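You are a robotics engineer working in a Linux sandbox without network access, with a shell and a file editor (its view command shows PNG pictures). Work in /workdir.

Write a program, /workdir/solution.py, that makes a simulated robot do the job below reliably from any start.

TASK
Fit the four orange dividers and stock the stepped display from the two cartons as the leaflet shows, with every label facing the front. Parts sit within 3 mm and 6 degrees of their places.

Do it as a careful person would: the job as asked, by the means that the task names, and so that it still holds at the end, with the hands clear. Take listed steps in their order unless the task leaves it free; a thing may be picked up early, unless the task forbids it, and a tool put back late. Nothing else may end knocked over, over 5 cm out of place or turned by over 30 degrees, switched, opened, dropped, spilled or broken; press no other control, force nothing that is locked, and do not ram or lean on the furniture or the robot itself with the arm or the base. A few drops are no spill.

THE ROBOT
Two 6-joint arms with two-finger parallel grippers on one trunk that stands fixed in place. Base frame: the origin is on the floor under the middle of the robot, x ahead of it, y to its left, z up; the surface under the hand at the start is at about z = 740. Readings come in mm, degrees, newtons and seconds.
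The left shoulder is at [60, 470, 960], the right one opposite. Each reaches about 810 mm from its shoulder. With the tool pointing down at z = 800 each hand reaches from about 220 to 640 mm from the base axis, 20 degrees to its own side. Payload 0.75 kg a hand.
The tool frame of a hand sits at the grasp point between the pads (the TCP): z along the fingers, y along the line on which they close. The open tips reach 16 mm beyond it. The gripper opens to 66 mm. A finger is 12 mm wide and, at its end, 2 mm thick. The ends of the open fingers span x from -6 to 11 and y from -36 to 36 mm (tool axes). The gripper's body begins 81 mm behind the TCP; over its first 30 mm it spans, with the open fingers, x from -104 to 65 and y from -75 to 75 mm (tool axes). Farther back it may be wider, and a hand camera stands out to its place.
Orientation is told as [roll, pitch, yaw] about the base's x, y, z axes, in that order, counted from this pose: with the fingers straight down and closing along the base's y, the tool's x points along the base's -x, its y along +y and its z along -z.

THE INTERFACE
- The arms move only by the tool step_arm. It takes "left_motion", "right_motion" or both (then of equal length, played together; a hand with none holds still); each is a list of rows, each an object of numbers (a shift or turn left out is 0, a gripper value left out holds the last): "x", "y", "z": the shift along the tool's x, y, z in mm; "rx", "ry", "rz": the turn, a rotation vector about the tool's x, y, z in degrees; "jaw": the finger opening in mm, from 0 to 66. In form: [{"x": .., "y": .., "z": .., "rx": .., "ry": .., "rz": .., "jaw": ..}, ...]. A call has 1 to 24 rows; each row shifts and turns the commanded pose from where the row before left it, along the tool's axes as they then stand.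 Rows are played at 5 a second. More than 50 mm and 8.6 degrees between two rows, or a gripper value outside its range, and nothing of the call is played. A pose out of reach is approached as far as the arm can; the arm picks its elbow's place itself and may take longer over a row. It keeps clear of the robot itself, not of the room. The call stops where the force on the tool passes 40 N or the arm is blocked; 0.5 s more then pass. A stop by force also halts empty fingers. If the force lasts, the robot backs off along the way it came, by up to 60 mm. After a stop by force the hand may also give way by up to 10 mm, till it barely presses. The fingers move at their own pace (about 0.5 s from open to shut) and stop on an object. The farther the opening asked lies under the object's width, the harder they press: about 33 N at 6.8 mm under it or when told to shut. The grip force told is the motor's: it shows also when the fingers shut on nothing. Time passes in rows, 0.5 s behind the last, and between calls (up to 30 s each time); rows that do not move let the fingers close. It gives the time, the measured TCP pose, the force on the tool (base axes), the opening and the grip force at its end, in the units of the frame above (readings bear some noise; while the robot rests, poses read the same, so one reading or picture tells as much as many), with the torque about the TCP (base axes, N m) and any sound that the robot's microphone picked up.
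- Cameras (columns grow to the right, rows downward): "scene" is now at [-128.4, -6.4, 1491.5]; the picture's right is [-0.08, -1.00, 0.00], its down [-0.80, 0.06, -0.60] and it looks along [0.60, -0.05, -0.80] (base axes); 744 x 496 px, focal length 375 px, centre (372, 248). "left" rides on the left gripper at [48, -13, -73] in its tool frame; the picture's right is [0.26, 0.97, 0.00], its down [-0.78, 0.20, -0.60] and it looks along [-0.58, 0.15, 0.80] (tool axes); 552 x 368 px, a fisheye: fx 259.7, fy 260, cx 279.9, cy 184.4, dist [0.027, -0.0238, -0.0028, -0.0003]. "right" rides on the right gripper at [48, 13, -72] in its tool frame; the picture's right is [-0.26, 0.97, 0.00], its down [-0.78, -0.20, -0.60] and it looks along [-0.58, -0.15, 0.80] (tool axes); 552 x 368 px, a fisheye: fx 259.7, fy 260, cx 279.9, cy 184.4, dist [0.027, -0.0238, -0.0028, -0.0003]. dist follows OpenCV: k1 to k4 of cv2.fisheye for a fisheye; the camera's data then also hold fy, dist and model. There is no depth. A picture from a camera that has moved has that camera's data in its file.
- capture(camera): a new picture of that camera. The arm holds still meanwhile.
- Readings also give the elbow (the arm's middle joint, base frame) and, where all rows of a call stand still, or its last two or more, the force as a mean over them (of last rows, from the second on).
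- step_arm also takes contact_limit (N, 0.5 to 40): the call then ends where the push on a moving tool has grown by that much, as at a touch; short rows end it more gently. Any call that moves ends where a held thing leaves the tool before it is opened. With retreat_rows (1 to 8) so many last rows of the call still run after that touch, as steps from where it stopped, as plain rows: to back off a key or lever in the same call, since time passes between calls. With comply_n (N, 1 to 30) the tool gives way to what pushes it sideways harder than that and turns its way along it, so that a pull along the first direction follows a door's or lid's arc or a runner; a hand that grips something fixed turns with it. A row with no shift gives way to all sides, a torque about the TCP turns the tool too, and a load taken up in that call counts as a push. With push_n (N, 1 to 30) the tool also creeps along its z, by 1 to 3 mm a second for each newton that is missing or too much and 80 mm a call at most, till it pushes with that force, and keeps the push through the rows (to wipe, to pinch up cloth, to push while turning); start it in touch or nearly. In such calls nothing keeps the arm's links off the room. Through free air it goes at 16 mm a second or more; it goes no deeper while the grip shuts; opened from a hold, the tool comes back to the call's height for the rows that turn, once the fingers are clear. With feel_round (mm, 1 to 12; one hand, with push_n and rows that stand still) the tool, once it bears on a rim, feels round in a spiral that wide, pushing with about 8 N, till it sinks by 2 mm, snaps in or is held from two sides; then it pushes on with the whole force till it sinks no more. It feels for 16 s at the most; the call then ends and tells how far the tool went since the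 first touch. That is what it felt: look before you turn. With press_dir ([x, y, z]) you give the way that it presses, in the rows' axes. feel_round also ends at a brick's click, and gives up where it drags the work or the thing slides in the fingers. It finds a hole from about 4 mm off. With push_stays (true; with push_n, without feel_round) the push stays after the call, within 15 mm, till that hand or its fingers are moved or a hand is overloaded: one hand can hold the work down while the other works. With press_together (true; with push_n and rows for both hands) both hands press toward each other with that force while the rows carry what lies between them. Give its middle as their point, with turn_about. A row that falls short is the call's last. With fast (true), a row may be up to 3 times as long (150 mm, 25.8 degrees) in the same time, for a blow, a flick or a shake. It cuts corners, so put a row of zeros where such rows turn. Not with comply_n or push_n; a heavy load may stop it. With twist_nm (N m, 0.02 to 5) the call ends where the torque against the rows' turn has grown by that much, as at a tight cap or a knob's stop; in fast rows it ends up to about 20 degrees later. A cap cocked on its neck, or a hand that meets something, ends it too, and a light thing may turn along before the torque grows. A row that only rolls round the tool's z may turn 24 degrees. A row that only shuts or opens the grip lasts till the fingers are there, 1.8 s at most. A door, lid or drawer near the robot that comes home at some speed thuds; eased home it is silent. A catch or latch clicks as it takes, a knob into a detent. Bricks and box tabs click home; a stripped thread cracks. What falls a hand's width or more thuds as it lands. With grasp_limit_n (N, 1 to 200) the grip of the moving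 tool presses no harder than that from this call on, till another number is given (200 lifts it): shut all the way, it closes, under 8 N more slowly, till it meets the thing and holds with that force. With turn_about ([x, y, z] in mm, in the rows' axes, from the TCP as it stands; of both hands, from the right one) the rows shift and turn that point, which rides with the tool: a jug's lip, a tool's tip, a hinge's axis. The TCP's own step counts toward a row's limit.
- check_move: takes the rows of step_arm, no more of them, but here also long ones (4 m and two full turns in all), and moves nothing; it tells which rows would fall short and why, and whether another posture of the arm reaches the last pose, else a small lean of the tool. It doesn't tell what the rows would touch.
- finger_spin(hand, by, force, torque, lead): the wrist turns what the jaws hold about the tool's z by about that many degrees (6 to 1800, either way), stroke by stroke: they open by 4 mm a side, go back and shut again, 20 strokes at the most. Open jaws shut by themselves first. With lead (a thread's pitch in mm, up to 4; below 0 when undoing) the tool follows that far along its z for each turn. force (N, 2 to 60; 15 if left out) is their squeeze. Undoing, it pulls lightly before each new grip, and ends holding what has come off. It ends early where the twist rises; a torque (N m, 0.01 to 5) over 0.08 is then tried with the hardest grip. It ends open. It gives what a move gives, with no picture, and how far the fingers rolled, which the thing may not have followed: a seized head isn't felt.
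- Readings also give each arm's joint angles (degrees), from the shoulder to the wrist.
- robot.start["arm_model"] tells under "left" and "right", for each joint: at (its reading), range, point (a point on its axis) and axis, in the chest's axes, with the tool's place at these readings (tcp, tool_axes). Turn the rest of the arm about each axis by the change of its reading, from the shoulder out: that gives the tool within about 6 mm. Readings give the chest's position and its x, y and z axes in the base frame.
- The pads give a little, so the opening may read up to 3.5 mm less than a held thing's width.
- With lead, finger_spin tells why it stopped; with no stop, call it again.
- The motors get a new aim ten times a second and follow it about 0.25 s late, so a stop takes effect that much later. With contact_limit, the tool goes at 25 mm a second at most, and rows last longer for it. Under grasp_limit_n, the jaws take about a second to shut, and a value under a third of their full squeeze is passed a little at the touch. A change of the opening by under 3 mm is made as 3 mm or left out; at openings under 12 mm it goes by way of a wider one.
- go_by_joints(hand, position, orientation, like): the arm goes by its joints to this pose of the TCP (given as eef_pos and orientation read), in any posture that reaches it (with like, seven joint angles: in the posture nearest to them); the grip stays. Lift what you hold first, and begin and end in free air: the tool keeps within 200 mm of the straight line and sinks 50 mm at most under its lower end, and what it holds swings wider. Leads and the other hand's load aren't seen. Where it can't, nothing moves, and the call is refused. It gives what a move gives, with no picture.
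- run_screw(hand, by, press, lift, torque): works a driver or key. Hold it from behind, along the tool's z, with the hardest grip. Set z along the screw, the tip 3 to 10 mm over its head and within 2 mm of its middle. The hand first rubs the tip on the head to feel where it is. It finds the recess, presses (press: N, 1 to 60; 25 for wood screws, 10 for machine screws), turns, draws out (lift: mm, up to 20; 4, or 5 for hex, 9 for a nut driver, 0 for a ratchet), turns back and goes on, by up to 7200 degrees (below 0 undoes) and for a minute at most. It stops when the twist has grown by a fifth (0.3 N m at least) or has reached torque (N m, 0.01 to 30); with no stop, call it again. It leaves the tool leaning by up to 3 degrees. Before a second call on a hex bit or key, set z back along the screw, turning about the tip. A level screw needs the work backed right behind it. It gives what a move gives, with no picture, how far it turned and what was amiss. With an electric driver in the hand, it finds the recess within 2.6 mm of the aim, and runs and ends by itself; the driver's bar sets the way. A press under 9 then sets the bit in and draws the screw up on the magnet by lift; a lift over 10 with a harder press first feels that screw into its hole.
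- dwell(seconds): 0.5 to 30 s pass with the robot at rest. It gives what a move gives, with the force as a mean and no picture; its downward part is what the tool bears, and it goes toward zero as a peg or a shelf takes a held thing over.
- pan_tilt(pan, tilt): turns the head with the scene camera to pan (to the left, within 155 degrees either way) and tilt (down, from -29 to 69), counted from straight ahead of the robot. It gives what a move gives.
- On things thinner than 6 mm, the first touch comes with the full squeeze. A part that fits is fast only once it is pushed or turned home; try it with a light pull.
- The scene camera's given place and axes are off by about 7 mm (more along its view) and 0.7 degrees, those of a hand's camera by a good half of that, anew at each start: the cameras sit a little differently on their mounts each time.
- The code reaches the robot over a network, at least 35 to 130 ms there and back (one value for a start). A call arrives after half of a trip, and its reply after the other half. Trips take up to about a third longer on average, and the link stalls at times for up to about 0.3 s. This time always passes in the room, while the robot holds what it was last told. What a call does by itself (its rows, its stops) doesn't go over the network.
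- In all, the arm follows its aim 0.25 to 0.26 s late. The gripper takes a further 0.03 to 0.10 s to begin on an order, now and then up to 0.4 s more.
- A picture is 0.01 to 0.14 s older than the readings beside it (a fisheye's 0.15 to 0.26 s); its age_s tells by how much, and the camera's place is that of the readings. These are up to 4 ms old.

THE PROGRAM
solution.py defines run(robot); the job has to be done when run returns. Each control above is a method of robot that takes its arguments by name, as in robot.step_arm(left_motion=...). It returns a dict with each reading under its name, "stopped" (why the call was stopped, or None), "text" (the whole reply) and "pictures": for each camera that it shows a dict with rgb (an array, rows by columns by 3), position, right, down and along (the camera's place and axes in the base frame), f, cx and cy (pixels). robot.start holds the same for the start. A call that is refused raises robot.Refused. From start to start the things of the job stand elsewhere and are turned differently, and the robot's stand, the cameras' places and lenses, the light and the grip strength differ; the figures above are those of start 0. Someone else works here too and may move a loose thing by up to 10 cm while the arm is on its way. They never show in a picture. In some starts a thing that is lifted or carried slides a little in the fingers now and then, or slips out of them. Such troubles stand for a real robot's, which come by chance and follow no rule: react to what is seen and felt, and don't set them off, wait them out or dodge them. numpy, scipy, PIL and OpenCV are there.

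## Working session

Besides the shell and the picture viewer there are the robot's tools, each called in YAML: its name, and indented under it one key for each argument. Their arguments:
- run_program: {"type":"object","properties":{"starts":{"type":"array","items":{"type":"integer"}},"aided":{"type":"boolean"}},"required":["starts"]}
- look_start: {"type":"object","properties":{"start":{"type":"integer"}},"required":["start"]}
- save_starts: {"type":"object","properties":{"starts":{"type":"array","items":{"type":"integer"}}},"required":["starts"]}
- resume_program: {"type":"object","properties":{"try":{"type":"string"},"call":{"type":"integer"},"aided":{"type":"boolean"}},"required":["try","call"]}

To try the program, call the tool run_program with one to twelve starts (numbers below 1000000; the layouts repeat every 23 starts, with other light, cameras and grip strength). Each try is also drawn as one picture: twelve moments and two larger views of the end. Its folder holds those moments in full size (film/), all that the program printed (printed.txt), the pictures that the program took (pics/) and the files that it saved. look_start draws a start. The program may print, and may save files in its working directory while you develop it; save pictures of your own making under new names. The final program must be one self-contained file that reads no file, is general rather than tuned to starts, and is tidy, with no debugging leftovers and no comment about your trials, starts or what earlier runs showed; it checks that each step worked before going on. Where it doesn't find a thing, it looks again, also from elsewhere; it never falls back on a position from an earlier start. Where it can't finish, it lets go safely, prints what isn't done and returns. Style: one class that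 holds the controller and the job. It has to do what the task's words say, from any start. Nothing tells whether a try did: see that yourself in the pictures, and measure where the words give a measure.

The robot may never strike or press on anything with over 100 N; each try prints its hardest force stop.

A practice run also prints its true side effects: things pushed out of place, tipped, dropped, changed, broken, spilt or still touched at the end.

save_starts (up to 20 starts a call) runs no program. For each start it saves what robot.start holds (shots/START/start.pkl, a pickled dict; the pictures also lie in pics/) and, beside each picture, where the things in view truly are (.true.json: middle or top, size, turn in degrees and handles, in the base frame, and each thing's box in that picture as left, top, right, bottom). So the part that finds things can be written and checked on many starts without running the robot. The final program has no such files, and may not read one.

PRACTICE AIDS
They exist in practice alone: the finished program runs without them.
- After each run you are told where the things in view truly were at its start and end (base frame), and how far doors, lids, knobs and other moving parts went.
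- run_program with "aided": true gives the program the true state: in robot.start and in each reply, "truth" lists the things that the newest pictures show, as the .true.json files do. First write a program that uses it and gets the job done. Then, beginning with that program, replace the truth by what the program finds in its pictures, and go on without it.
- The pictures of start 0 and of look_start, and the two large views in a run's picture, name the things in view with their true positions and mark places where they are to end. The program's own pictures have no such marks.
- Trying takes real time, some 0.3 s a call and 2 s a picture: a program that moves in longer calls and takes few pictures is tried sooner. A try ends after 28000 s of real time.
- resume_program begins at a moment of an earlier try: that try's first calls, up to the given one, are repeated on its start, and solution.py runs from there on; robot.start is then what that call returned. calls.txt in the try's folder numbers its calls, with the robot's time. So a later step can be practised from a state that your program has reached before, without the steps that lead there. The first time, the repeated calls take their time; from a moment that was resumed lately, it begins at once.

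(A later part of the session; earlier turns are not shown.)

```bash
cd /workdir/w; cat p1_geom.py p2_models.py p2_tail.py; head -c 1500 p2_sheet.py
```

```text
import base64

import cv2
import numpy as np
from scipy.optimize import linear_sum_assignment
from scipy.sparse.csgraph import dijkstra
from scipy.spatial import ConvexHull
from scipy.spatial.transform import Rotation


class Record:
    """A bundle of named values."""

    def __init__(self, **values):
        vars(self).update(values)


# ------------------------------------------------------------------ poses (mm, degrees)

X, Y, Z = np.eye(3)


def pose(place=(0, 0, 0), turn=(0, 0, 0)):
    """4x4 pose from a place and a rotation vector or matrix."""
    turn = np.asarray(turn, float)
    out = np.eye(4)
    out[:3, :3] = turn if turn.ndim == 2 else cv2.Rodrigues(np.radians(turn))[0]
    out[:3, 3] = place
    return out


def inverse(frame):
    return pose(-frame[:3, 3] @ frame[:3, :3], frame[:3, :3].T)


def carry(frame, points):
    return points @ frame[:3, :3].T + frame[:3, 3]


def shifted(frame, shift):
    return pose(frame[:3, 3] + shift, frame[:3, :3])


def nudged(frame, step, pivot=None):
    """The frame shifted by step[:3] and turned by step[3:] about the pivot, in world axes."""
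    pivot = frame[:3, 3] if pivot is None else pivot
    return pose(pivot + step[:3], step[3:]) @ shifted(frame, -pivot)


def difference(start, goal):
    """The step for which nudged(start, step) is the goal."""
    turn = Rotation.from_matrix(goal[:3, :3] @ start[:3, :3].T).as_rotvec(degrees=True)
    return np.concatenate([goal[:3, 3] - start[:3, 3], turn])


def between(start, goal, share):
    return nudged(start, difference(start, goal) * share)


def heading(frame):
    return np.degrees(np.arctan2(frame[1, 0], frame[0, 0]))


def lean(frame):
    return np.degrees(np.arccos(np.clip(frame[2, 2], -1, 1)))


def wrapped(angle, period=360):
    return (angle + period / 2) % period - period / 2


def norm(vectors):
    return np.linalg.norm(vectors, axis=-1)


def unit(vectors):
    return vectors / (norm(vectors)[..., None] + 1e-12)


# ------------------------------------------------------------------ shapes made of convex solids


def block(xs, ys, zs):
    return np.array([(x, y, z) for x in xs for y in ys for z in zs], float)


def ring(angles, deep, wide, squareness=2.0):
    """Points of an oval; angle 0 is its front, on the -x side."""
    c, s = np.cos(np.radians(angles)), np.sin(np.radians(angles))
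    radius = (np.abs(c / deep) ** squareness + np.abs(s / wide) ** squareness) ** (-1 / squareness)
    return np.stack([-c * radius, -s * radius], -1)


def drum(*levels):
    """Corners of a round solid; each level is its height and the arguments of ring."""
    angles = np.arange(5, 360, 10)
    return np.vstack([np.c_[ring(angles, *size), np.full(len(angles), z)] for z, *size in levels])


def shape(parts, spacing=3.0, shaded=False):
    """Face planes and edge samples of convex solids, each given as (corners, colour).

    The outline of a shaded shape may look lighter or darker than what is behind it.
    """
    planes, samples = [], []
    for index, (corners, _) in enumerate(parts):
        hull = ConvexHull(corners)
        faces = hull.equations
        planes.append(faces[np.unique(faces.round(3) + 0.0, axis=0, return_index=True)[1]])
        for face, (triangle, neighbours) in enumerate(zip(hull.simplices, hull.neighbors)):
            for opposite, other in enumerate(neighbours):
                a, b = corners[np.delete(triangle, opposite)]
                count = round(norm(b - a) / spacing + 0.3)
                if other > face and count and faces[face, :3] @ faces[other, :3] < 0.9995:
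                    rest = np.r_[(b - a) / count, faces[face, :3], faces[other, :3], index]
                    points = a + np.outer((np.arange(count) + 0.5) / count, b - a)
                    samples.append(np.c_[points, np.tile(rest, (count, 1))])
    samples = np.vstack(samples)
    corners = np.vstack([part[0] for part in parts])
    low, high = corners.min(0), corners.max(0)
    return Record(parts=parts, planes=np.vstack(planes).astype(np.float32),
                  firsts=np.cumsum([0] + [len(p) for p in planes[:-1]]),
                  colours=np.array([part[1] for part in parts], float),
                  edge=samples[:, :3], along=samples[:, 3:6], sides=samples[:, 6:12].reshape(-1, 2, 3),
                  owner=samples[:, 12].astype(int), corners=corners, low=low, high=high,
                  middle=(low + high) / 2, radius=norm(corners - (low + high) / 2).max(), shaded=shaded, labels=[])


def cast(origin, rays, things):
    """For each ray the distance to the first hit, the thing, its solid and its colour."""
    depth = np.full(len(rays), np.inf)
    which, solid = np.full((2, len(rays)), -1)
    colour = np.tile(WALL, (len(rays), 1))
    for index, thing in enumerate(things):
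        form = thing.shape
        start, ways = carry(inverse(thing.pose), origin), rays @ thing.pose[:3, :3]
        ends = (np.array([form.low, form.high])[:, None] - start) / np.where(ways == 0, 1e-9, ways)
        near = np.flatnonzero(np.maximum(ends.min(0).max(1), 0) < ends.max(0).min(1) + 1)
        if not len(near):
            continue
        slope = ways[near].astype(np.float32) @ form.planes[:, :3].T
        slope[slope == 0] = 1e-9
        reach = -(form.planes @ np.r_[start, 1]).astype(np.float32) / slope
        enter = np.maximum.reduceat(np.where(slope < 0, reach, -np.inf), form.firsts, axis=1)
        leave = np.minimum.reduceat(np.where(slope > 0, reach, np.inf), form.firsts, axis=1)
        enter[(enter > leave) | (enter <= 0)] = np.inf
        first, distance = enter.argmin(1), enter.min(1)
        closer = distance < depth[near]
        hit = near[closer]
        depth[hit], which[hit], solid[hit] = distance[closer], index, first[closer]
        colour[hit] = form.colours[first[closer]]
    return depth, which, solid, colour


def gaps(points, things, far=40.0):
    """How far each point is from the nearest of the things, up to far; negative inside."""
    gap = np.full(len(points), far)
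    low, high = points.min(0) - far, points.max(0) + far
    for thing in things:
        form = thing.shape
        middle = carry(thing.pose, form.middle)
        if norm(middle - np.clip(middle, low, high)) > form.radius:
            continue
        local = (points - thing.pose[:3, 3]) @ thing.pose[:3, :3]
        outside = np.maximum(np.maximum(form.low - local, local - form.high), 0)
        near = np.flatnonzero(np.einsum('nk,nk->n', outside, outside) < far ** 2)
        if len(near):
            height = local[near].astype(np.float32) @ form.planes[:, :3].T + form.planes[:, 3]
            gap[near] = np.minimum(gap[near], np.maximum.reduceat(height, form.firsts, axis=1).min(1))
    return gap


# ------------------------------------------------------------------ what the things look like

TABLE = 740.0
LENS_RADIUS, GAMMA = 272, 2.4
WHITE, WALL, WOOD, BLACK = (1, 1, 1), (0.82, 0.82, 0.78), (0.75, 0.62, 0.47), (0.17, 0.17, 0.17)
TEAL, YELLOW, SLATE = (0.22, 0.47, 0.52), (0.98, 0.92, 0.5), (0.42, 0.46, 0.5)
ORANGE, CARD, PALE = (0.85, 0.3, 0.15), (0.62, 0.46, 0.3), (0.93, 0.91, 0.9)
SAGE, BLUE, MINT = (0.5, 0.63, 0.38), (0.4, 0.7, 0.95), (0.85, 0.92, 0.6)

# Display frame: the middle of its front bottom edge, x into its depth, y to the left.
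FRONT, BACK = (49.0, 10.9), (137.0, 44.9)
SLOTS, SLOT_DEPTH = (32.0, -127.2), 12.5


def display_shape():
    inner = (-214.3, 214.3)
    parts = [(block(xs, inner, (0, top)), WHITE) for xs, top in (
        ((0, 9.4), 24.6), ((9.4, 88.2), FRONT[1]), ((88.2, 97.7), 58.6),
        ((97.7, 176.3), BACK[1]), ((176.3, 186), 118.9))]
    for ys in ((214.3, 223.9), (-223.9, -214.3)):
        parts += [(block((0, 88.2), ys, (0, 38.8)), WHITE), (block((88.2, 186), ys, (0, 73)), WHITE)]
    for x, low, high, inset in ((0, -0.8, 24.6, 2.6), (88.2, 45.3, 58.6, 0.9), (176.3, 78.1, 118.9, 0)):
        parts.append((block((x - 0.05, x), inner, (low, high)), TEAL))
        for y in (124.3, -47.1, -171.6) if inset else ():
            parts.append((block((x - 0.1, x - 0.05), (y - 19.2, y + 19.2), (low + inset, high - inset)), YELLOW))
    for y in SLOTS:
        for (x, floor), top in ((FRONT, 24.2), (BACK, 58.5)):
            parts.append((block((x - 38.9, x + 38.9), (y - 6.5, y + 6.5), (floor, top)), SLATE))
            parts.append((block((x - 36, x + 36), (y - 3.9, y + 3.9), (top, top + 0.03)), BLACK))
    return shape(parts, 4)


def finger_shape(side):
    tip = np.array([(6.1, 0, 17.2), (-3.9, 0, 17.3), (5.6, 2, 18.2), (-6, 2, 17), (13, 7, -35), (16.2, 24.2, -33.6),
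                    (-29.4, 7.1, -54), (-30, 26, -53), (1.6, 7.1, -53.2)])
    root = np.array([(x, y, z) for y in (8.1, 26.3) for x, z in (
        (12, -33), (20.6, -39.5), (24.5, -44.5), (25, -49.8), (16, -60), (12.5, -79.4), (-30, -80), (-33.8, -56.6))])
    return shape([(tip * [1, side, 1], BLACK), (root * [1, side, 1], BLACK)], 2)


def rest_shape():
    return shape([(block((-40, 40), (-95, 95), (0, 4)), CARD)]
                 + [(block((-38, 38), (y - 6, y + 6), (4, 24)), CARD) for y in (-75, -25, 25, 75)], 4)


def carton_shape():
    xs, ys = (-135, 135), (-100, 100)
    return shape([(block(xs, ys, (0, 4)), CARD)]
                 + [(block(wall, ys, (0, 35)), CARD) for wall in ((-135, -131), (131, 135))]
                 + [(block(xs, wall, (0, 35)), CARD) for wall in ((-100, -96), (96, 100))], 5)


DISPLAY, REST, CARTON = display_shape(), rest_shape(), carton_shape()
DIVIDER = shape([(block((-34, 34), (-2, 2), (0, 48)), ORANGE)], 2)
FURNITURE = shape([(block((-320, 430), (-750, 750), (-30, 0)), WOOD), (block((245, 420), (-305, 305), (130, 155)), WHITE),
                   (block((270, 420), (-230, 230), (155, 500)), WHITE)], 100)
# The room that the robot keeps for its own base.
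BASE = Record(shape=shape([(block((-300, 210), (-700, 700), (700, 828)), BLACK)], 200), pose=pose())
TALC = shape([(drum((3, 20, 34, 3.1), (6, 23.9, 35, 3.1), (125.3, 23.9, 35, 3.1), (140.2, 15.5, 22.9, 2.7)), PALE),
              (drum((140.2, 20, 20), (146.3, 20, 20)), SAGE), (drum((146.3, 22.1, 22.1), (166.6, 22.1, 22.1)), SAGE)], 2.5, True)
CAN = shape([(drum((2, 24.4, 24.4), (127.7, 24.4, 24.4)), BLACK)], 2.5, True)
GEL = shape([(drum((3, 25.9, 25.9), (91.9, 25.9, 25.9), (115.5, 12.7, 12.7)), BLUE),
             (drum((115.5, 12, 12), (119.3, 12, 12)), PALE), (drum((119.3, 14.9, 14.9), (136.1, 14.9, 14.9)), PALE)], 2.5, True)
TUB = shape([(drum((3, 25.6, 25.6), (6, 27.7, 27.7), (54.5, 27.7, 27.7), (68.2, 22.1, 22.1)), PALE),
             (drum((68.2, 23, 23), (73.9, 23, 23)), PALE), (drum((73.9, 25.5, 25.5), (85.5, 25.5, 25.5)), PALE)], 2.5, True)
GLUE = shape([(drum((2.2, 15, 19.2), (5, 16.2, 21.6), (64, 16.2, 21.6), (75.2, 8.9, 8.9)), PALE),
              (drum((75.2, 9.7, 9.7), (91.1, 9.7, 9.7)), PALE),
              (drum((91.1, 7.9, 7.9), (96.5, 6.5, 6.5), (108.9, 2.3, 2.3)), PALE)], 2.5, True)
BOX = shape([(block((-19.9, 19.9), (-72.8, 72.8), (0, 4.3)), CARD), (block((-19.9, 19.9), (-72.8, 72.8), (4.3, 34)), MINT)], 2.5, True)
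FINGERS = {side: finger_shape(side) for side in (1, -1)}
MOUNTS = {'left': pose((48, -13, -71.7), (-31.2, -24.02, 72.44)),
          'right': pose((48, 13, -71.7), (-25.76, -33.46, 100.77))}


def wrapper(size, angles, heights):
    """The points of a label that is wrapped round an oval, about one to the millimetre."""
    count = round(np.radians(angles[1] - angles[0]) * (size[0] + size[1]) / 2)
    line = ring(np.linspace(*angles, count), *size)
    return np.array([np.c_[line, np.full(count, z)] for z in range(heights[1], heights[0], -1)])


def panel(corner, down, rows):
    """The points of a flat label as wide as the toothpaste box."""
    return corner - Y * np.arange(142)[:, None] + down * np.arange(rows)[:, None, None]


LABEL_POINTS = ((TALC, wrapper((23.9, 35, 3.1), (-58, 58), (6, 120))), (CAN, wrapper((24.4, 24.4), (-75, 55), (7, 83))),
                (GEL, wrapper((25.9, 25.9), (-95, 95), (6, 76))), (TUB, wrapper((27.7, 27.7), (-85, 150), (8, 56))),
                (GLUE, wrapper((16.2, 21.6), (-80, 80), (6, 52))),
                (BOX, panel((18.5, 70.5, 34), -X, 38)), (BOX, panel((-19.9, 70.5, 32.5), -Z, 30)))


def attach_labels():
    sheet = cv2.imdecode(np.frombuffer(base64.b64decode(LABEL_SHEET), np.uint8), cv2.IMREAD_GRAYSCALE)
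    for form, points in LABEL_POINTS:
        rows, columns = points.shape[:2]
        normals = unit(np.cross(np.gradient(points, axis=0), np.gradient(points, axis=1)))
        form.labels.append(Record(points=points, normals=normals, ink=sheet[:rows, :columns] / 255))
        if form is CAN:
            form.labels.append(Record(points=points * [-1, -1, 1], normals=normals * [-1, -1, 1], ink=form.labels[0].ink))
        sheet = sheet[rows:]


attach_labels()
# The labels one below the other, a pixel to each of their points, as a WebP picture.
LABEL_SHEET = """
UklGRpYMAABXRUJQVlA4IIoMAAAwVgCdASqQAKYBPsFYpkynpSQiqhQLSPAYCWludGBoeRom2aSErujj6V0TnesA409rkNmqjfUQi3G4j5o5XlBUpwPQZE/+
djLTTp91i38w8yYPDFOnH9TqgIWk//tUAiOrPlcnxk5gIWgkkC3GbGGopBxnvBJeVShk+4sfDFSJ39prBbcFIoI6uC/TmFFq8UGg0r0W6AdHdE2ftT/74opO
IYFO9WPx2Fq5U1OvbvOntyGa7qjfoT2580QtC2wywDxDdJpUkFhRGOdxAbxyQc64FW5RJINtxRFmkyWrKFhS2U5GCRcxmaAc0Re5ZLsowr7Im5DxKAuhQYzy
1EODC3cxrEkRrVmmA05Aj8ekQqelepMZaqRHLnZCYtnub991FH6TekhqSn6XYguof3ZjGR2YJ1r3zgu6ms9q5EC1feuw5fVY9+VhKGct7DpG+IOiXMknjRfp
TERFrtmdDdLnDQI75OTOb+tpNEu5cEsDQHUBUe+5c28wpyIO+9Ten3XZOnjdCknH46tQ7yFPufxT5jqhhdrCv1FIt9QAuS16fOj0Zon58860bQ8mhopsid3z
+kt2Yc2HV8mE2Tin6Eh45mhJavMtWtc/bOSdtr/aVdgX2SDEXfADkguvk3xvyG0PMR7UTv7Xv7p7lItKiQLi3cHl+bYFRgbElgZeN8kZ7I9qjLnMajHsEi1J
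mxJGeJ7RwTUZx+5N6LavOSAbAzHbXXhhnihkdM59d3XRL7ZkS3FZVNgM4xh04PcMjajLHN73nJSLq9DS2+WmZukMEViJ1IJOMtmSOX9VwuzBhh4id2Z8qT7W
7F3OI31Pl1TRabXTprZ8R6Yz5Rch978XDsm/X/1ZmZGgknej3PO4V62NTd+qcXuQAsPxEDom8/CzvzVye3VBSshAfPTrs5beEF1QPLoT2gy3M/cfvuVcwADz
AdaZJsZdsKbli2eQZDHod1kHgv5EvEv7X6LfKOc7XimhhygcAQCSrRirrdjvDFeh4evHlYYvndewtFC+hMq/70Tl31W6CUSTArxbIE5Kav12DzJGt/Gr++k2
CbSPJKQ7C774OphOevdrMm4a7A/E9wvIoqguVOTvWQTbFrbEs2YlurdYC7Jg636y1Ng47+ZQfdrM+QS9LE6rMRYMisHBNOlBv/rzF1cGsI8Un2DXJ0K07kCq
ujAHZ2U666OfmrH5ctTEPy6ZI6sHrxuB+GYDfXIfFZcZ6eW8QtAqcJeyOVfF3vup8k/shybgX6TafTNhZA8SM+E7rJV/q5YfYHXQ6Hjr1tJYwvhHkt8pv13+
Mvu+dJZzniRyL1R1kluXf/RADcRhRPBj/55GhV1nvxU1yzjKlR1APNFGcN38ggebW
```

```bash
cd /workdir/w; cat p3_see.py p4_fit.py
```

```text
# ------------------------------------------------------------------ pictures


def make_view(picture, frame=None):
    """A picture with its lens and the pose of its camera."""
    if frame is None:
        axes = np.array([picture['right'], picture['down'], picture['along']]).T
        frame = pose(picture['position'], Rotation.from_matrix(axes).as_matrix())
    image = np.asarray(picture['rgb'], np.float32)
    view = Record(image=image, light=(image / 255) ** GAMMA, pose=frame, guess=frame, dist=picture.get('dist'), blockers=[],
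                  focal=np.array([picture['f'], picture.get('fy', picture['f'])]),
                  centre=np.array([picture['cx'], picture['cy']]), free=np.zeros(image.shape[:2], np.uint8))
    view.free[3:-3, 3:-3] = 1
    view.grey = np.log(cv2.GaussianBlur(image.mean(2), (0, 0), 0.6) + 15)
    if view.dist is not None:
        rows, columns = np.indices(view.free.shape)
        view.free[np.hypot(columns - view.centre[0], rows - view.centre[1]) > LENS_RADIUS] = 0
    return view


def bend(view, angle):
    return 1 + sum(k * angle ** (2 * n + 2) for n, k in enumerate(view.dist))


def project(view, points):
    local = (points - view.pose[:3, 3]) @ view.pose[:3, :3]
    if view.dist is None:
        return local[..., :2] / np.maximum(local[..., 2:], 1) * view.focal + view.centre
    off = norm(local[..., :2]) + 1e-9
    angle = np.minimum(np.arctan2(off, local[..., 2]), 1.45)
    return local[..., :2] * (angle * bend(view, angle) / off)[..., None] * view.focal + view.centre


def rays_of(view, pixels):
    flat = (pixels - view.centre) / view.focal
    if view.dist is not None:
        angle = off = norm(flat) + 1e-9
        for _ in range(5):
            angle = np.minimum(off / bend(view, angle), 1.45)
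        flat = flat * (np.tan(angle) / off)[..., None]
    return unit(np.concatenate([flat, np.ones_like(flat[..., :1])], -1)) @ view.pose[:3, :3].T


def lookup(image, pixels, method=cv2.INTER_LINEAR):
    """The image's values at any array of pixels; zero outside of it."""
    flat = np.asarray(pixels, np.float32).reshape(-1, 2)
    padded = np.resize(flat, (len(flat) // 1024 + 1, 1024, 2))
    values = cv2.remap(image, padded, None, method).reshape(-1, *image.shape[2:])
    return values[:len(flat)].reshape(*pixels.shape[:-1], *image.shape[2:])


def is_free(view, pixels):
    return lookup(view.free, pixels, cv2.INTER_NEAREST) > 0


def pixel_rates(view, points, pivot):
    """How the points' pixels move with each of the six numbers of a nudge: (points, 2, 6)."""
    base = project(view, points)
    shift = np.stack([project(view, points + 0.05 * axis) - base for axis in (X, Y, Z)], -1) / 0.05
    return np.concatenate([shift, np.radians(np.cross((points - pivot)[:, None], shift))], -1)


def outline(view, thing, others):
    """The samples of the thing's edges that should show as a change of colour."""
    form, eye = thing.shape, view.pose[:3, 3]
    facing = np.einsum('nsk,nk->ns', form.sides, carry(inverse(thing.pose), eye) - form.edge) > 0
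    index = np.flatnonzero(facing[:, 0] != facing[:, 1])
    index = index[is_free(view, project(view, carry(thing.pose, form.edge[index])))]
    if not len(index):
        return Record(index=index)

    def moved(by):
        return project(view, carry(thing.pose, form.edge[index] + by))

    pixels = moved(0)
    along = (moved(0.1 * form.along[index]) - pixels) * 10
    normals = unit(along[:, ::-1] * [-1, 1])
    normals *= np.sign(((moved(0.1 * form.sides[index].sum(1)) - pixels) * normals).sum(1))[:, None]
    probes = pixels + np.array([-2, -0.3, 0.3, 2])[:, None, None] * normals
    _, which, solid, colour = cast(eye, rays_of(view, probes.reshape(-1, 2)), [thing] + others)
    which, solid, colour = which.reshape(4, -1), solid.reshape(4, -1), colour.reshape(4, -1, 3)
    distinct = (norm(colour[2] - colour[1]) > 0.15) | (form.shaded & (which[2] != 0))
    keep = ((which[1] == 0) & (solid[1] == form.owner[index]) & distinct
            & (norm(colour[0] - colour[1]) < 0.15) & (norm(colour[3] - colour[2]) < 0.15))
    return Record(index=index[keep], normals=normals[keep], inside=colour[1, keep], outside=colour[2, keep],
                  length=np.minimum(norm(along[keep]), 6), shaded=form.shaded)


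def find_edges(view, pixels, marks, reach):
    """Looks along the marks' normals for their change of colour: offsets in pixels, and which were found."""
    steps = np.arange(-reach - 1.5, reach + 1.6, 0.5)
    sideways = np.array([-1.2, 0, 1.2])[:, None, None, None] * (marks.normals[:, ::-1] * [-1, 1])[:, None]
    probes = pixels[:, None] + steps[:, None] * marks.normals[:, None] + sideways
    profile = lookup(view.light, probes, cv2.INTER_CUBIC).mean(0)
    rise = (profile[:, 4:] + 2 * profile[:, 3:-1] - 2 * profile[:, 1:-3] - profile[:, :-4]) / 4
    change = marks.outside ** GAMMA - marks.inside ** GAMMA
    expected = norm(change) / norm(marks.outside ** GAMMA + marks.inside ** GAMMA)
    slope = np.einsum('nsc,nc->ns', rise, unit(change))
    if marks.shaded:
        trust = np.minimum(expected, 0.6)[:, None]
        slope, expected = trust * slope + (1 - trust) * norm(rise), expected / 2
    steps, light = steps[3:-3], norm(profile[:, 3:-3]) + 0.01
    peaks = (slope[:, 1:-1] >= slope[:, :-2]) & (slope[:, 1:-1] >= slope[:, 2:])
    best = (peaks * slope[:, 1:-1] / light ** 0.6 * np.exp(-0.5 * (steps / reach) ** 2)).argmax(1)
    rows = np.arange(len(best))
    before, peak, after = (slope[rows, best + k] for k in range(3))
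    offsets = steps[best] + np.clip(0.25 * (before - after) / (before - 2 * peak + after - 1e-12), -0.5, 0.5)
    return offsets, peaks[rows, best] & (peak / light[rows, best] > np.maximum(0.045, 0.13 * expected))


def spread(*spans):
    """Every combination of the given values, one in each row."""
    return np.stack(np.meshgrid(*spans, indexing='ij'), -1).reshape(-1, len(spans))


def edge_scores(view, thing, others, options, blur):
    """How well the thing's outline meets the picture's edges at each of many poses near its own."""
    marks = outline(view, thing, others)
    if not len(marks.index):
        return np.zeros(len(options))
    few = slice(None, None, len(marks.index) // 250 + 1)
    pixels = project(view, thing.shape.edge[marks.index[few]] @ options[:, :3, :3].transpose(0, 2, 1) + options[:, None, :3, 3])
    image = np.log(cv2.GaussianBlur(view.image, (0, 0), blur) + 12)
    step = lookup(image, pixels + blur * marks.normals[few]) - lookup(image, pixels - blur * marks.normals[few])
    change = np.log((marks.outside + 0.06) / (marks.inside + 0.06))[few]
    agreement = np.tanh(4 * np.einsum('mnc,nc->mn', step, change) / (norm(change) ** 2 + 0.3)) * is_free(view, pixels)
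    return agreement @ marks.length[few] / marks.length[few].sum()


def depth_map(view, things):
    """The distance to the nearest of the things at or beside every fourth pixel."""
    height, width = view.free.shape
    pixels = spread(np.arange(0, height + 3, 4), np.arange(0, width + 3, 4))[:, ::-1]
    depth = cast(view.pose[:3, 3], rays_of(view, pixels), things)[0].reshape((height + 6) // 4, -1)
    return cv2.erode(np.minimum(depth, 1e4).astype(np.float32), np.ones((3, 3)))


def label_in_view(view, frame, label, depth):
    """The label's points, their pixels and how well each is seen."""
    points = carry(frame, label.points)
    pixels, sight = project(view, points), view.pose[:3, 3] - points
    facing = (label.normals @ frame[:3, :3].T * unit(sight)).sum(-1)
    clear = is_free(view, pixels) & (lookup(depth, pixels / 4, cv2.INTER_NEAREST) > norm(sight) - 3)
    return points, pixels, (np.clip((facing - 0.2) / 0.25, 0, 1) * clear).astype(np.float32)


def band(layers, weight, blur):
    """The layers without their grain and without their shading."""
    stack = np.dstack([layers * weight[..., None], weight + 1e-4]).astype(np.float32)
    fine, broad = (cv2.GaussianBlur(stack, (0, 0), sigma) for sigma in (blur, 3.5 + blur))
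    return fine[..., :-1] / fine[..., -1:] - broad[..., :-1] / broad[..., -1:]


# ------------------------------------------------------------------ fitting poses to pictures


def firmness(*spreads):
    """The information matrix of a nudge whose six numbers have these standard deviations."""
    return np.diag(1 / np.square(spreads))


def edge_evidence(view, thing, marks, reach):
    """Normal equations for a nudge of the thing that brings its edges onto those in the picture."""
    points = carry(thing.pose, thing.shape.edge[marks.index])
    offsets, found = find_edges(view, project(view, points), marks, reach)
    rates = np.einsum('nk,nkj->nj', marks.normals, pixel_rates(view, points, thing.pose[:3, 3]))
    scale = max(0.45, reach / 4)
    agreement = found / (1 + (offsets / scale) ** 2) ** 2
    weights = agreement * marks.length / 25 / scale ** 2
    return rates.T @ (rates * weights[:, None]), rates.T @ (weights * offsets), agreement @ marks.length, marks.length.sum()


def likeness(ink, seen, weight):
    """The correlation of a label with what is seen of it, and the ratio of their strengths."""
    ink_power, seen_power = (weight * ink ** 2).sum() + 1e-6, (weight * seen ** 2).sum() + 1e-6
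    return (weight * ink * seen).sum() / np.sqrt(ink_power * seen_power), np.sqrt(seen_power / ink_power), ink_power


def label_score(view, frame, form, depth, blur=1.3):
    """How surely the labels show at this pose: correlation, less for a scrap of a label."""
    best = 0
    for label in form.labels:
        _, pixels, weight = label_in_view(view, frame, label, depth)
        if weight.sum() > 150:
            ink, seen = np.moveaxis(band(np.dstack([label.ink, lookup(view.grey, pixels)]), weight, blur), -1, 0)
            correlation, _, power = likeness(ink, seen, weight)
            best = max(best, correlation * power / (power + 1))
    return best


def label_evidence(view, thing, depth, reach):
    """Normal equations for a nudge of the thing that brings its labels onto those in the picture."""
    matrix, vector, blur = np.zeros((6, 6)), np.zeros(6), max(0.8, reach / 4)
    for label in thing.shape.labels:
        points, pixels, weight = label_in_view(view, thing.pose, label, depth)
        if weight.sum() < 150:
            continue
        slope = np.dstack([lookup(view.grey, pixels + step) - lookup(view.grey, pixels - step) for step in np.eye(2) / 2])
        rates = pixel_rates(view, points.reshape(-1, 3), thing.pose[:3, 3]).reshape(*slope.shape, 6)
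        layers = np.dstack([label.ink, lookup(view.grey, pixels), np.einsum('hwk,hwkj->hwj', slope, rates)])
        layers, weight = band(layers, weight, blur).reshape(-1, 8), weight.ravel()
        correlation, gain, _ = likeness(layers[:, 0], layers[:, 1], weight)
        if correlation > 0.35:
            misses, rates = gain * layers[:, 0] - layers[:, 1], layers[:, 2:]
            noise = np.average(misses ** 2, weights=weight)
            weight = weight / (1 + misses ** 2 / (9 * noise)) / (noise * 250 * blur ** 2)
            matrix += rates.T @ (rates * weight[:, None])
            vector += rates.T @ (weight * misses)
    return matrix, vector


def as_camera_nudge(view, thing):
    """The nudge of the thing that looks the same as a nudge of the camera: 6x6."""
    out = -np.eye(6)
    out[:3, 3:] = np.radians(np.cross(np.eye(3), view.pose[:3, 3] - thing.pose[:3, 3])).T
    return out


def around(thing, view, scenery):
    return [other for other in scenery + view.blockers if other is not thing]


def fit(views, shown, loose, scenery, reaches, labels=True):
    """Moves the cameras and the loose things until the shown things match the pictures.

    Each of them is tied to its .guess by its .firm. The shown things get a .match from 0 to 1.
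    """
    movers = views + loose
    pairs = [Record(view=view, thing=thing) for thing in shown for view in views]
    for pair in pairs:
        pair.others = around(pair.thing, pair.view, scenery)
        pair.depth = depth_map(pair.view, pair.others) if labels and pair.thing.shape.labels else None
    for turn, reach in enumerate(reaches):
        matrix, vector = np.zeros((6 * len(movers),) * 2), np.zeros(6 * len(movers))
        for thing in shown:
            thing.agreed = thing.seen = 0
        for pair in pairs:
            view, thing = pair.view, pair.thing
            if turn == 0 or reach != reaches[turn - 1] or thing.shape.shaded:
                pair.marks = outline(view, thing, pair.others)
            if not len(pair.marks.index):
                continue
            normal, right, agreed, seen = edge_evidence(view, thing, pair.marks, reach)
            thing.agreed, thing.seen = thing.agreed + agreed, thing.seen + seen
            if pair.depth is not None:
                more = label_evidence(view, thing, pair.depth, reach)
                normal, right = normal + more[0], right + more[1]
            link = np.hstack([as_camera_nudge(view, thing) * (mover is view) + np.eye(6) * (mover is thing)
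                              for mover in movers])
            matrix += link.T @ normal @ link
            vector += link.T @ right
        spans = [slice(6 * place, 6 * place + 6) for place in range(len(movers))]
        for mover, span in zip(movers, spans):
            mover.evidence = matrix[span, span].copy()
            matrix[span, span] += mover.firm
            vector[span] += mover.firm @ difference(mover.pose, mover.guess)
        doubt = np.linalg.inv(matrix)
        for mover, span in zip(movers, spans):
            mover.pose, mover.doubt = nudged(mover.pose, doubt[span] @ vector), doubt[span, span]
    for thing in shown:
        thing.match = thing.agreed / (thing.seen + 20)


def turned(frame, angle):
    return frame @ pose(turn=Z * angle)


def peaks(scores, places, apart, count):
    """The indices of the best scores whose places lie apart."""
    scores, chosen = scores.copy(), []
    while len(chosen) < count and np.isfinite(scores.max()):
        chosen.append(scores.argmax())
        scores[norm(places - places[chosen[-1]]) < apart] = -np.inf
    return chosen


def locate(view, thing, scenery, span, any_heading=False):
    """The best fit of a standing thing within span of where it is thought to be, as a new record."""
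    form, others = thing.shape, around(thing, view, scenery)
    depth = depth_map(view, others) if form.labels else None
    shifts = spread(*[np.linspace(-span, span, 2 * round(span / 1.8) + 1)] * 2, (-2, 0, 2))
    options, scores = [], []
    for turn in range(0, 180, 30) if any_heading and form in (TALC, GLUE) else (0,):
        trial = Record(shape=form, pose=turned(thing.pose, turn))
        options += [shifted(trial.pose, shift) for shift in shifts]
        scores += list(edge_scores(view, trial, others, np.array(options[-len(shifts):]), 2.5))
    trials, camera = [], Record(**vars(view))
    camera.guess, camera.firm, camera.blockers = view.pose, 1e6 * np.eye(6), []
    for index in peaks(np.array(scores), np.array(options)[:, :2, 3], 5, 3):
        trial = Record(shape=form, pose=options[index], guess=pose(thing.pose[:3, 3], options[index][:3, :3]),
                       firm=firmness(span / 4, span / 4, 1.5, 0.2, 0.2, span))
        fit([camera], [trial], [trial], others, (7, 5, 4, 3), labels=False)
        if form.labels:
            turns = (0, 180) if form is BOX else range(0, 360, 4) if any_heading else range(-12, 13, 3)
            turn = max(turns, key=lambda turn: label_score(view, turned(trial.pose, turn), form, depth, 1.8))
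            trial.pose, trial.guess = turned(trial.pose, turn), turned(trial.guess, turn)
        fit([camera], [trial], [trial], others, (6, 4, 3, 3, 2, 2))
        trial.label = label_score(view, trial.pose, form, depth)
        trials.append(trial)
        if trial.match > 0.6 and (trial.label > 0.7 or not form.labels):
            break
    return max(trials, key=lambda trial: trial.match + trial.label)


def locate_held(view, thing, scenery):
    """The best fit of a thing that is between the fingers, as a new record."""
    axes, others = view.tool[:3, :3], around(thing, view, scenery)
    grip, camera = carry(thing.pose, thing.grip), Record(**vars(view))
    camera.guess, camera.firm, camera.blockers = view.pose, 1e6 * np.eye(6), []
    about_grip = np.eye(6)
    about_grip[:3, 3:] = np.radians(np.cross(np.eye(3), grip - thing.pose[:3, 3])).T
    link = np.kron(np.eye(2), axes.T) @ about_grip
    trial = Record(shape=thing.shape, pose=thing.pose, guess=thing.pose, firm=link.T @ firmness(2, 0.7, 2, 1.5, 2, 1.5) @ link)
    fit([camera], [trial], [trial], others, (9, 9, 6, 6, 4, 3, 3, 2, 2))
    return trial


def likely_displays(view, options):
    """Of many poses of the display, three apart whose teal strips lie best on teal in the picture."""
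    red, green, blue = np.moveaxis(cv2.GaussianBlur(view.image, (0, 0), 0.7) + 6, -1, 0)
    teal = np.clip((np.log(np.minimum(green, 1.1 * blue) / red) - 0.1) / 0.3, 0, 1) * view.free
    teal = cv2.GaussianBlur(teal, (0, 0), 1 if view.dist is None else 3)
    ys = np.r_[np.linspace(-205, 205, 24), -235, -222, 222, 235]
    points = np.array([(x, y, z) for x, z in ((0, 6), (0, 18), (88.6, 52), (176.9, 84), (176.9, 112)) for y in ys])
    pixels = project(view, points @ options[:, :3, :3].transpose(0, 2, 1) + options[:, None, :3, 3])
    scores = lookup(teal, pixels) @ np.where(np.abs(points[:, 1]) < 214, 1, -1)
    return options[peaks(scores, pixels.reshape(len(options), -1) / np.sqrt(len(points)), 8, 3)]
```

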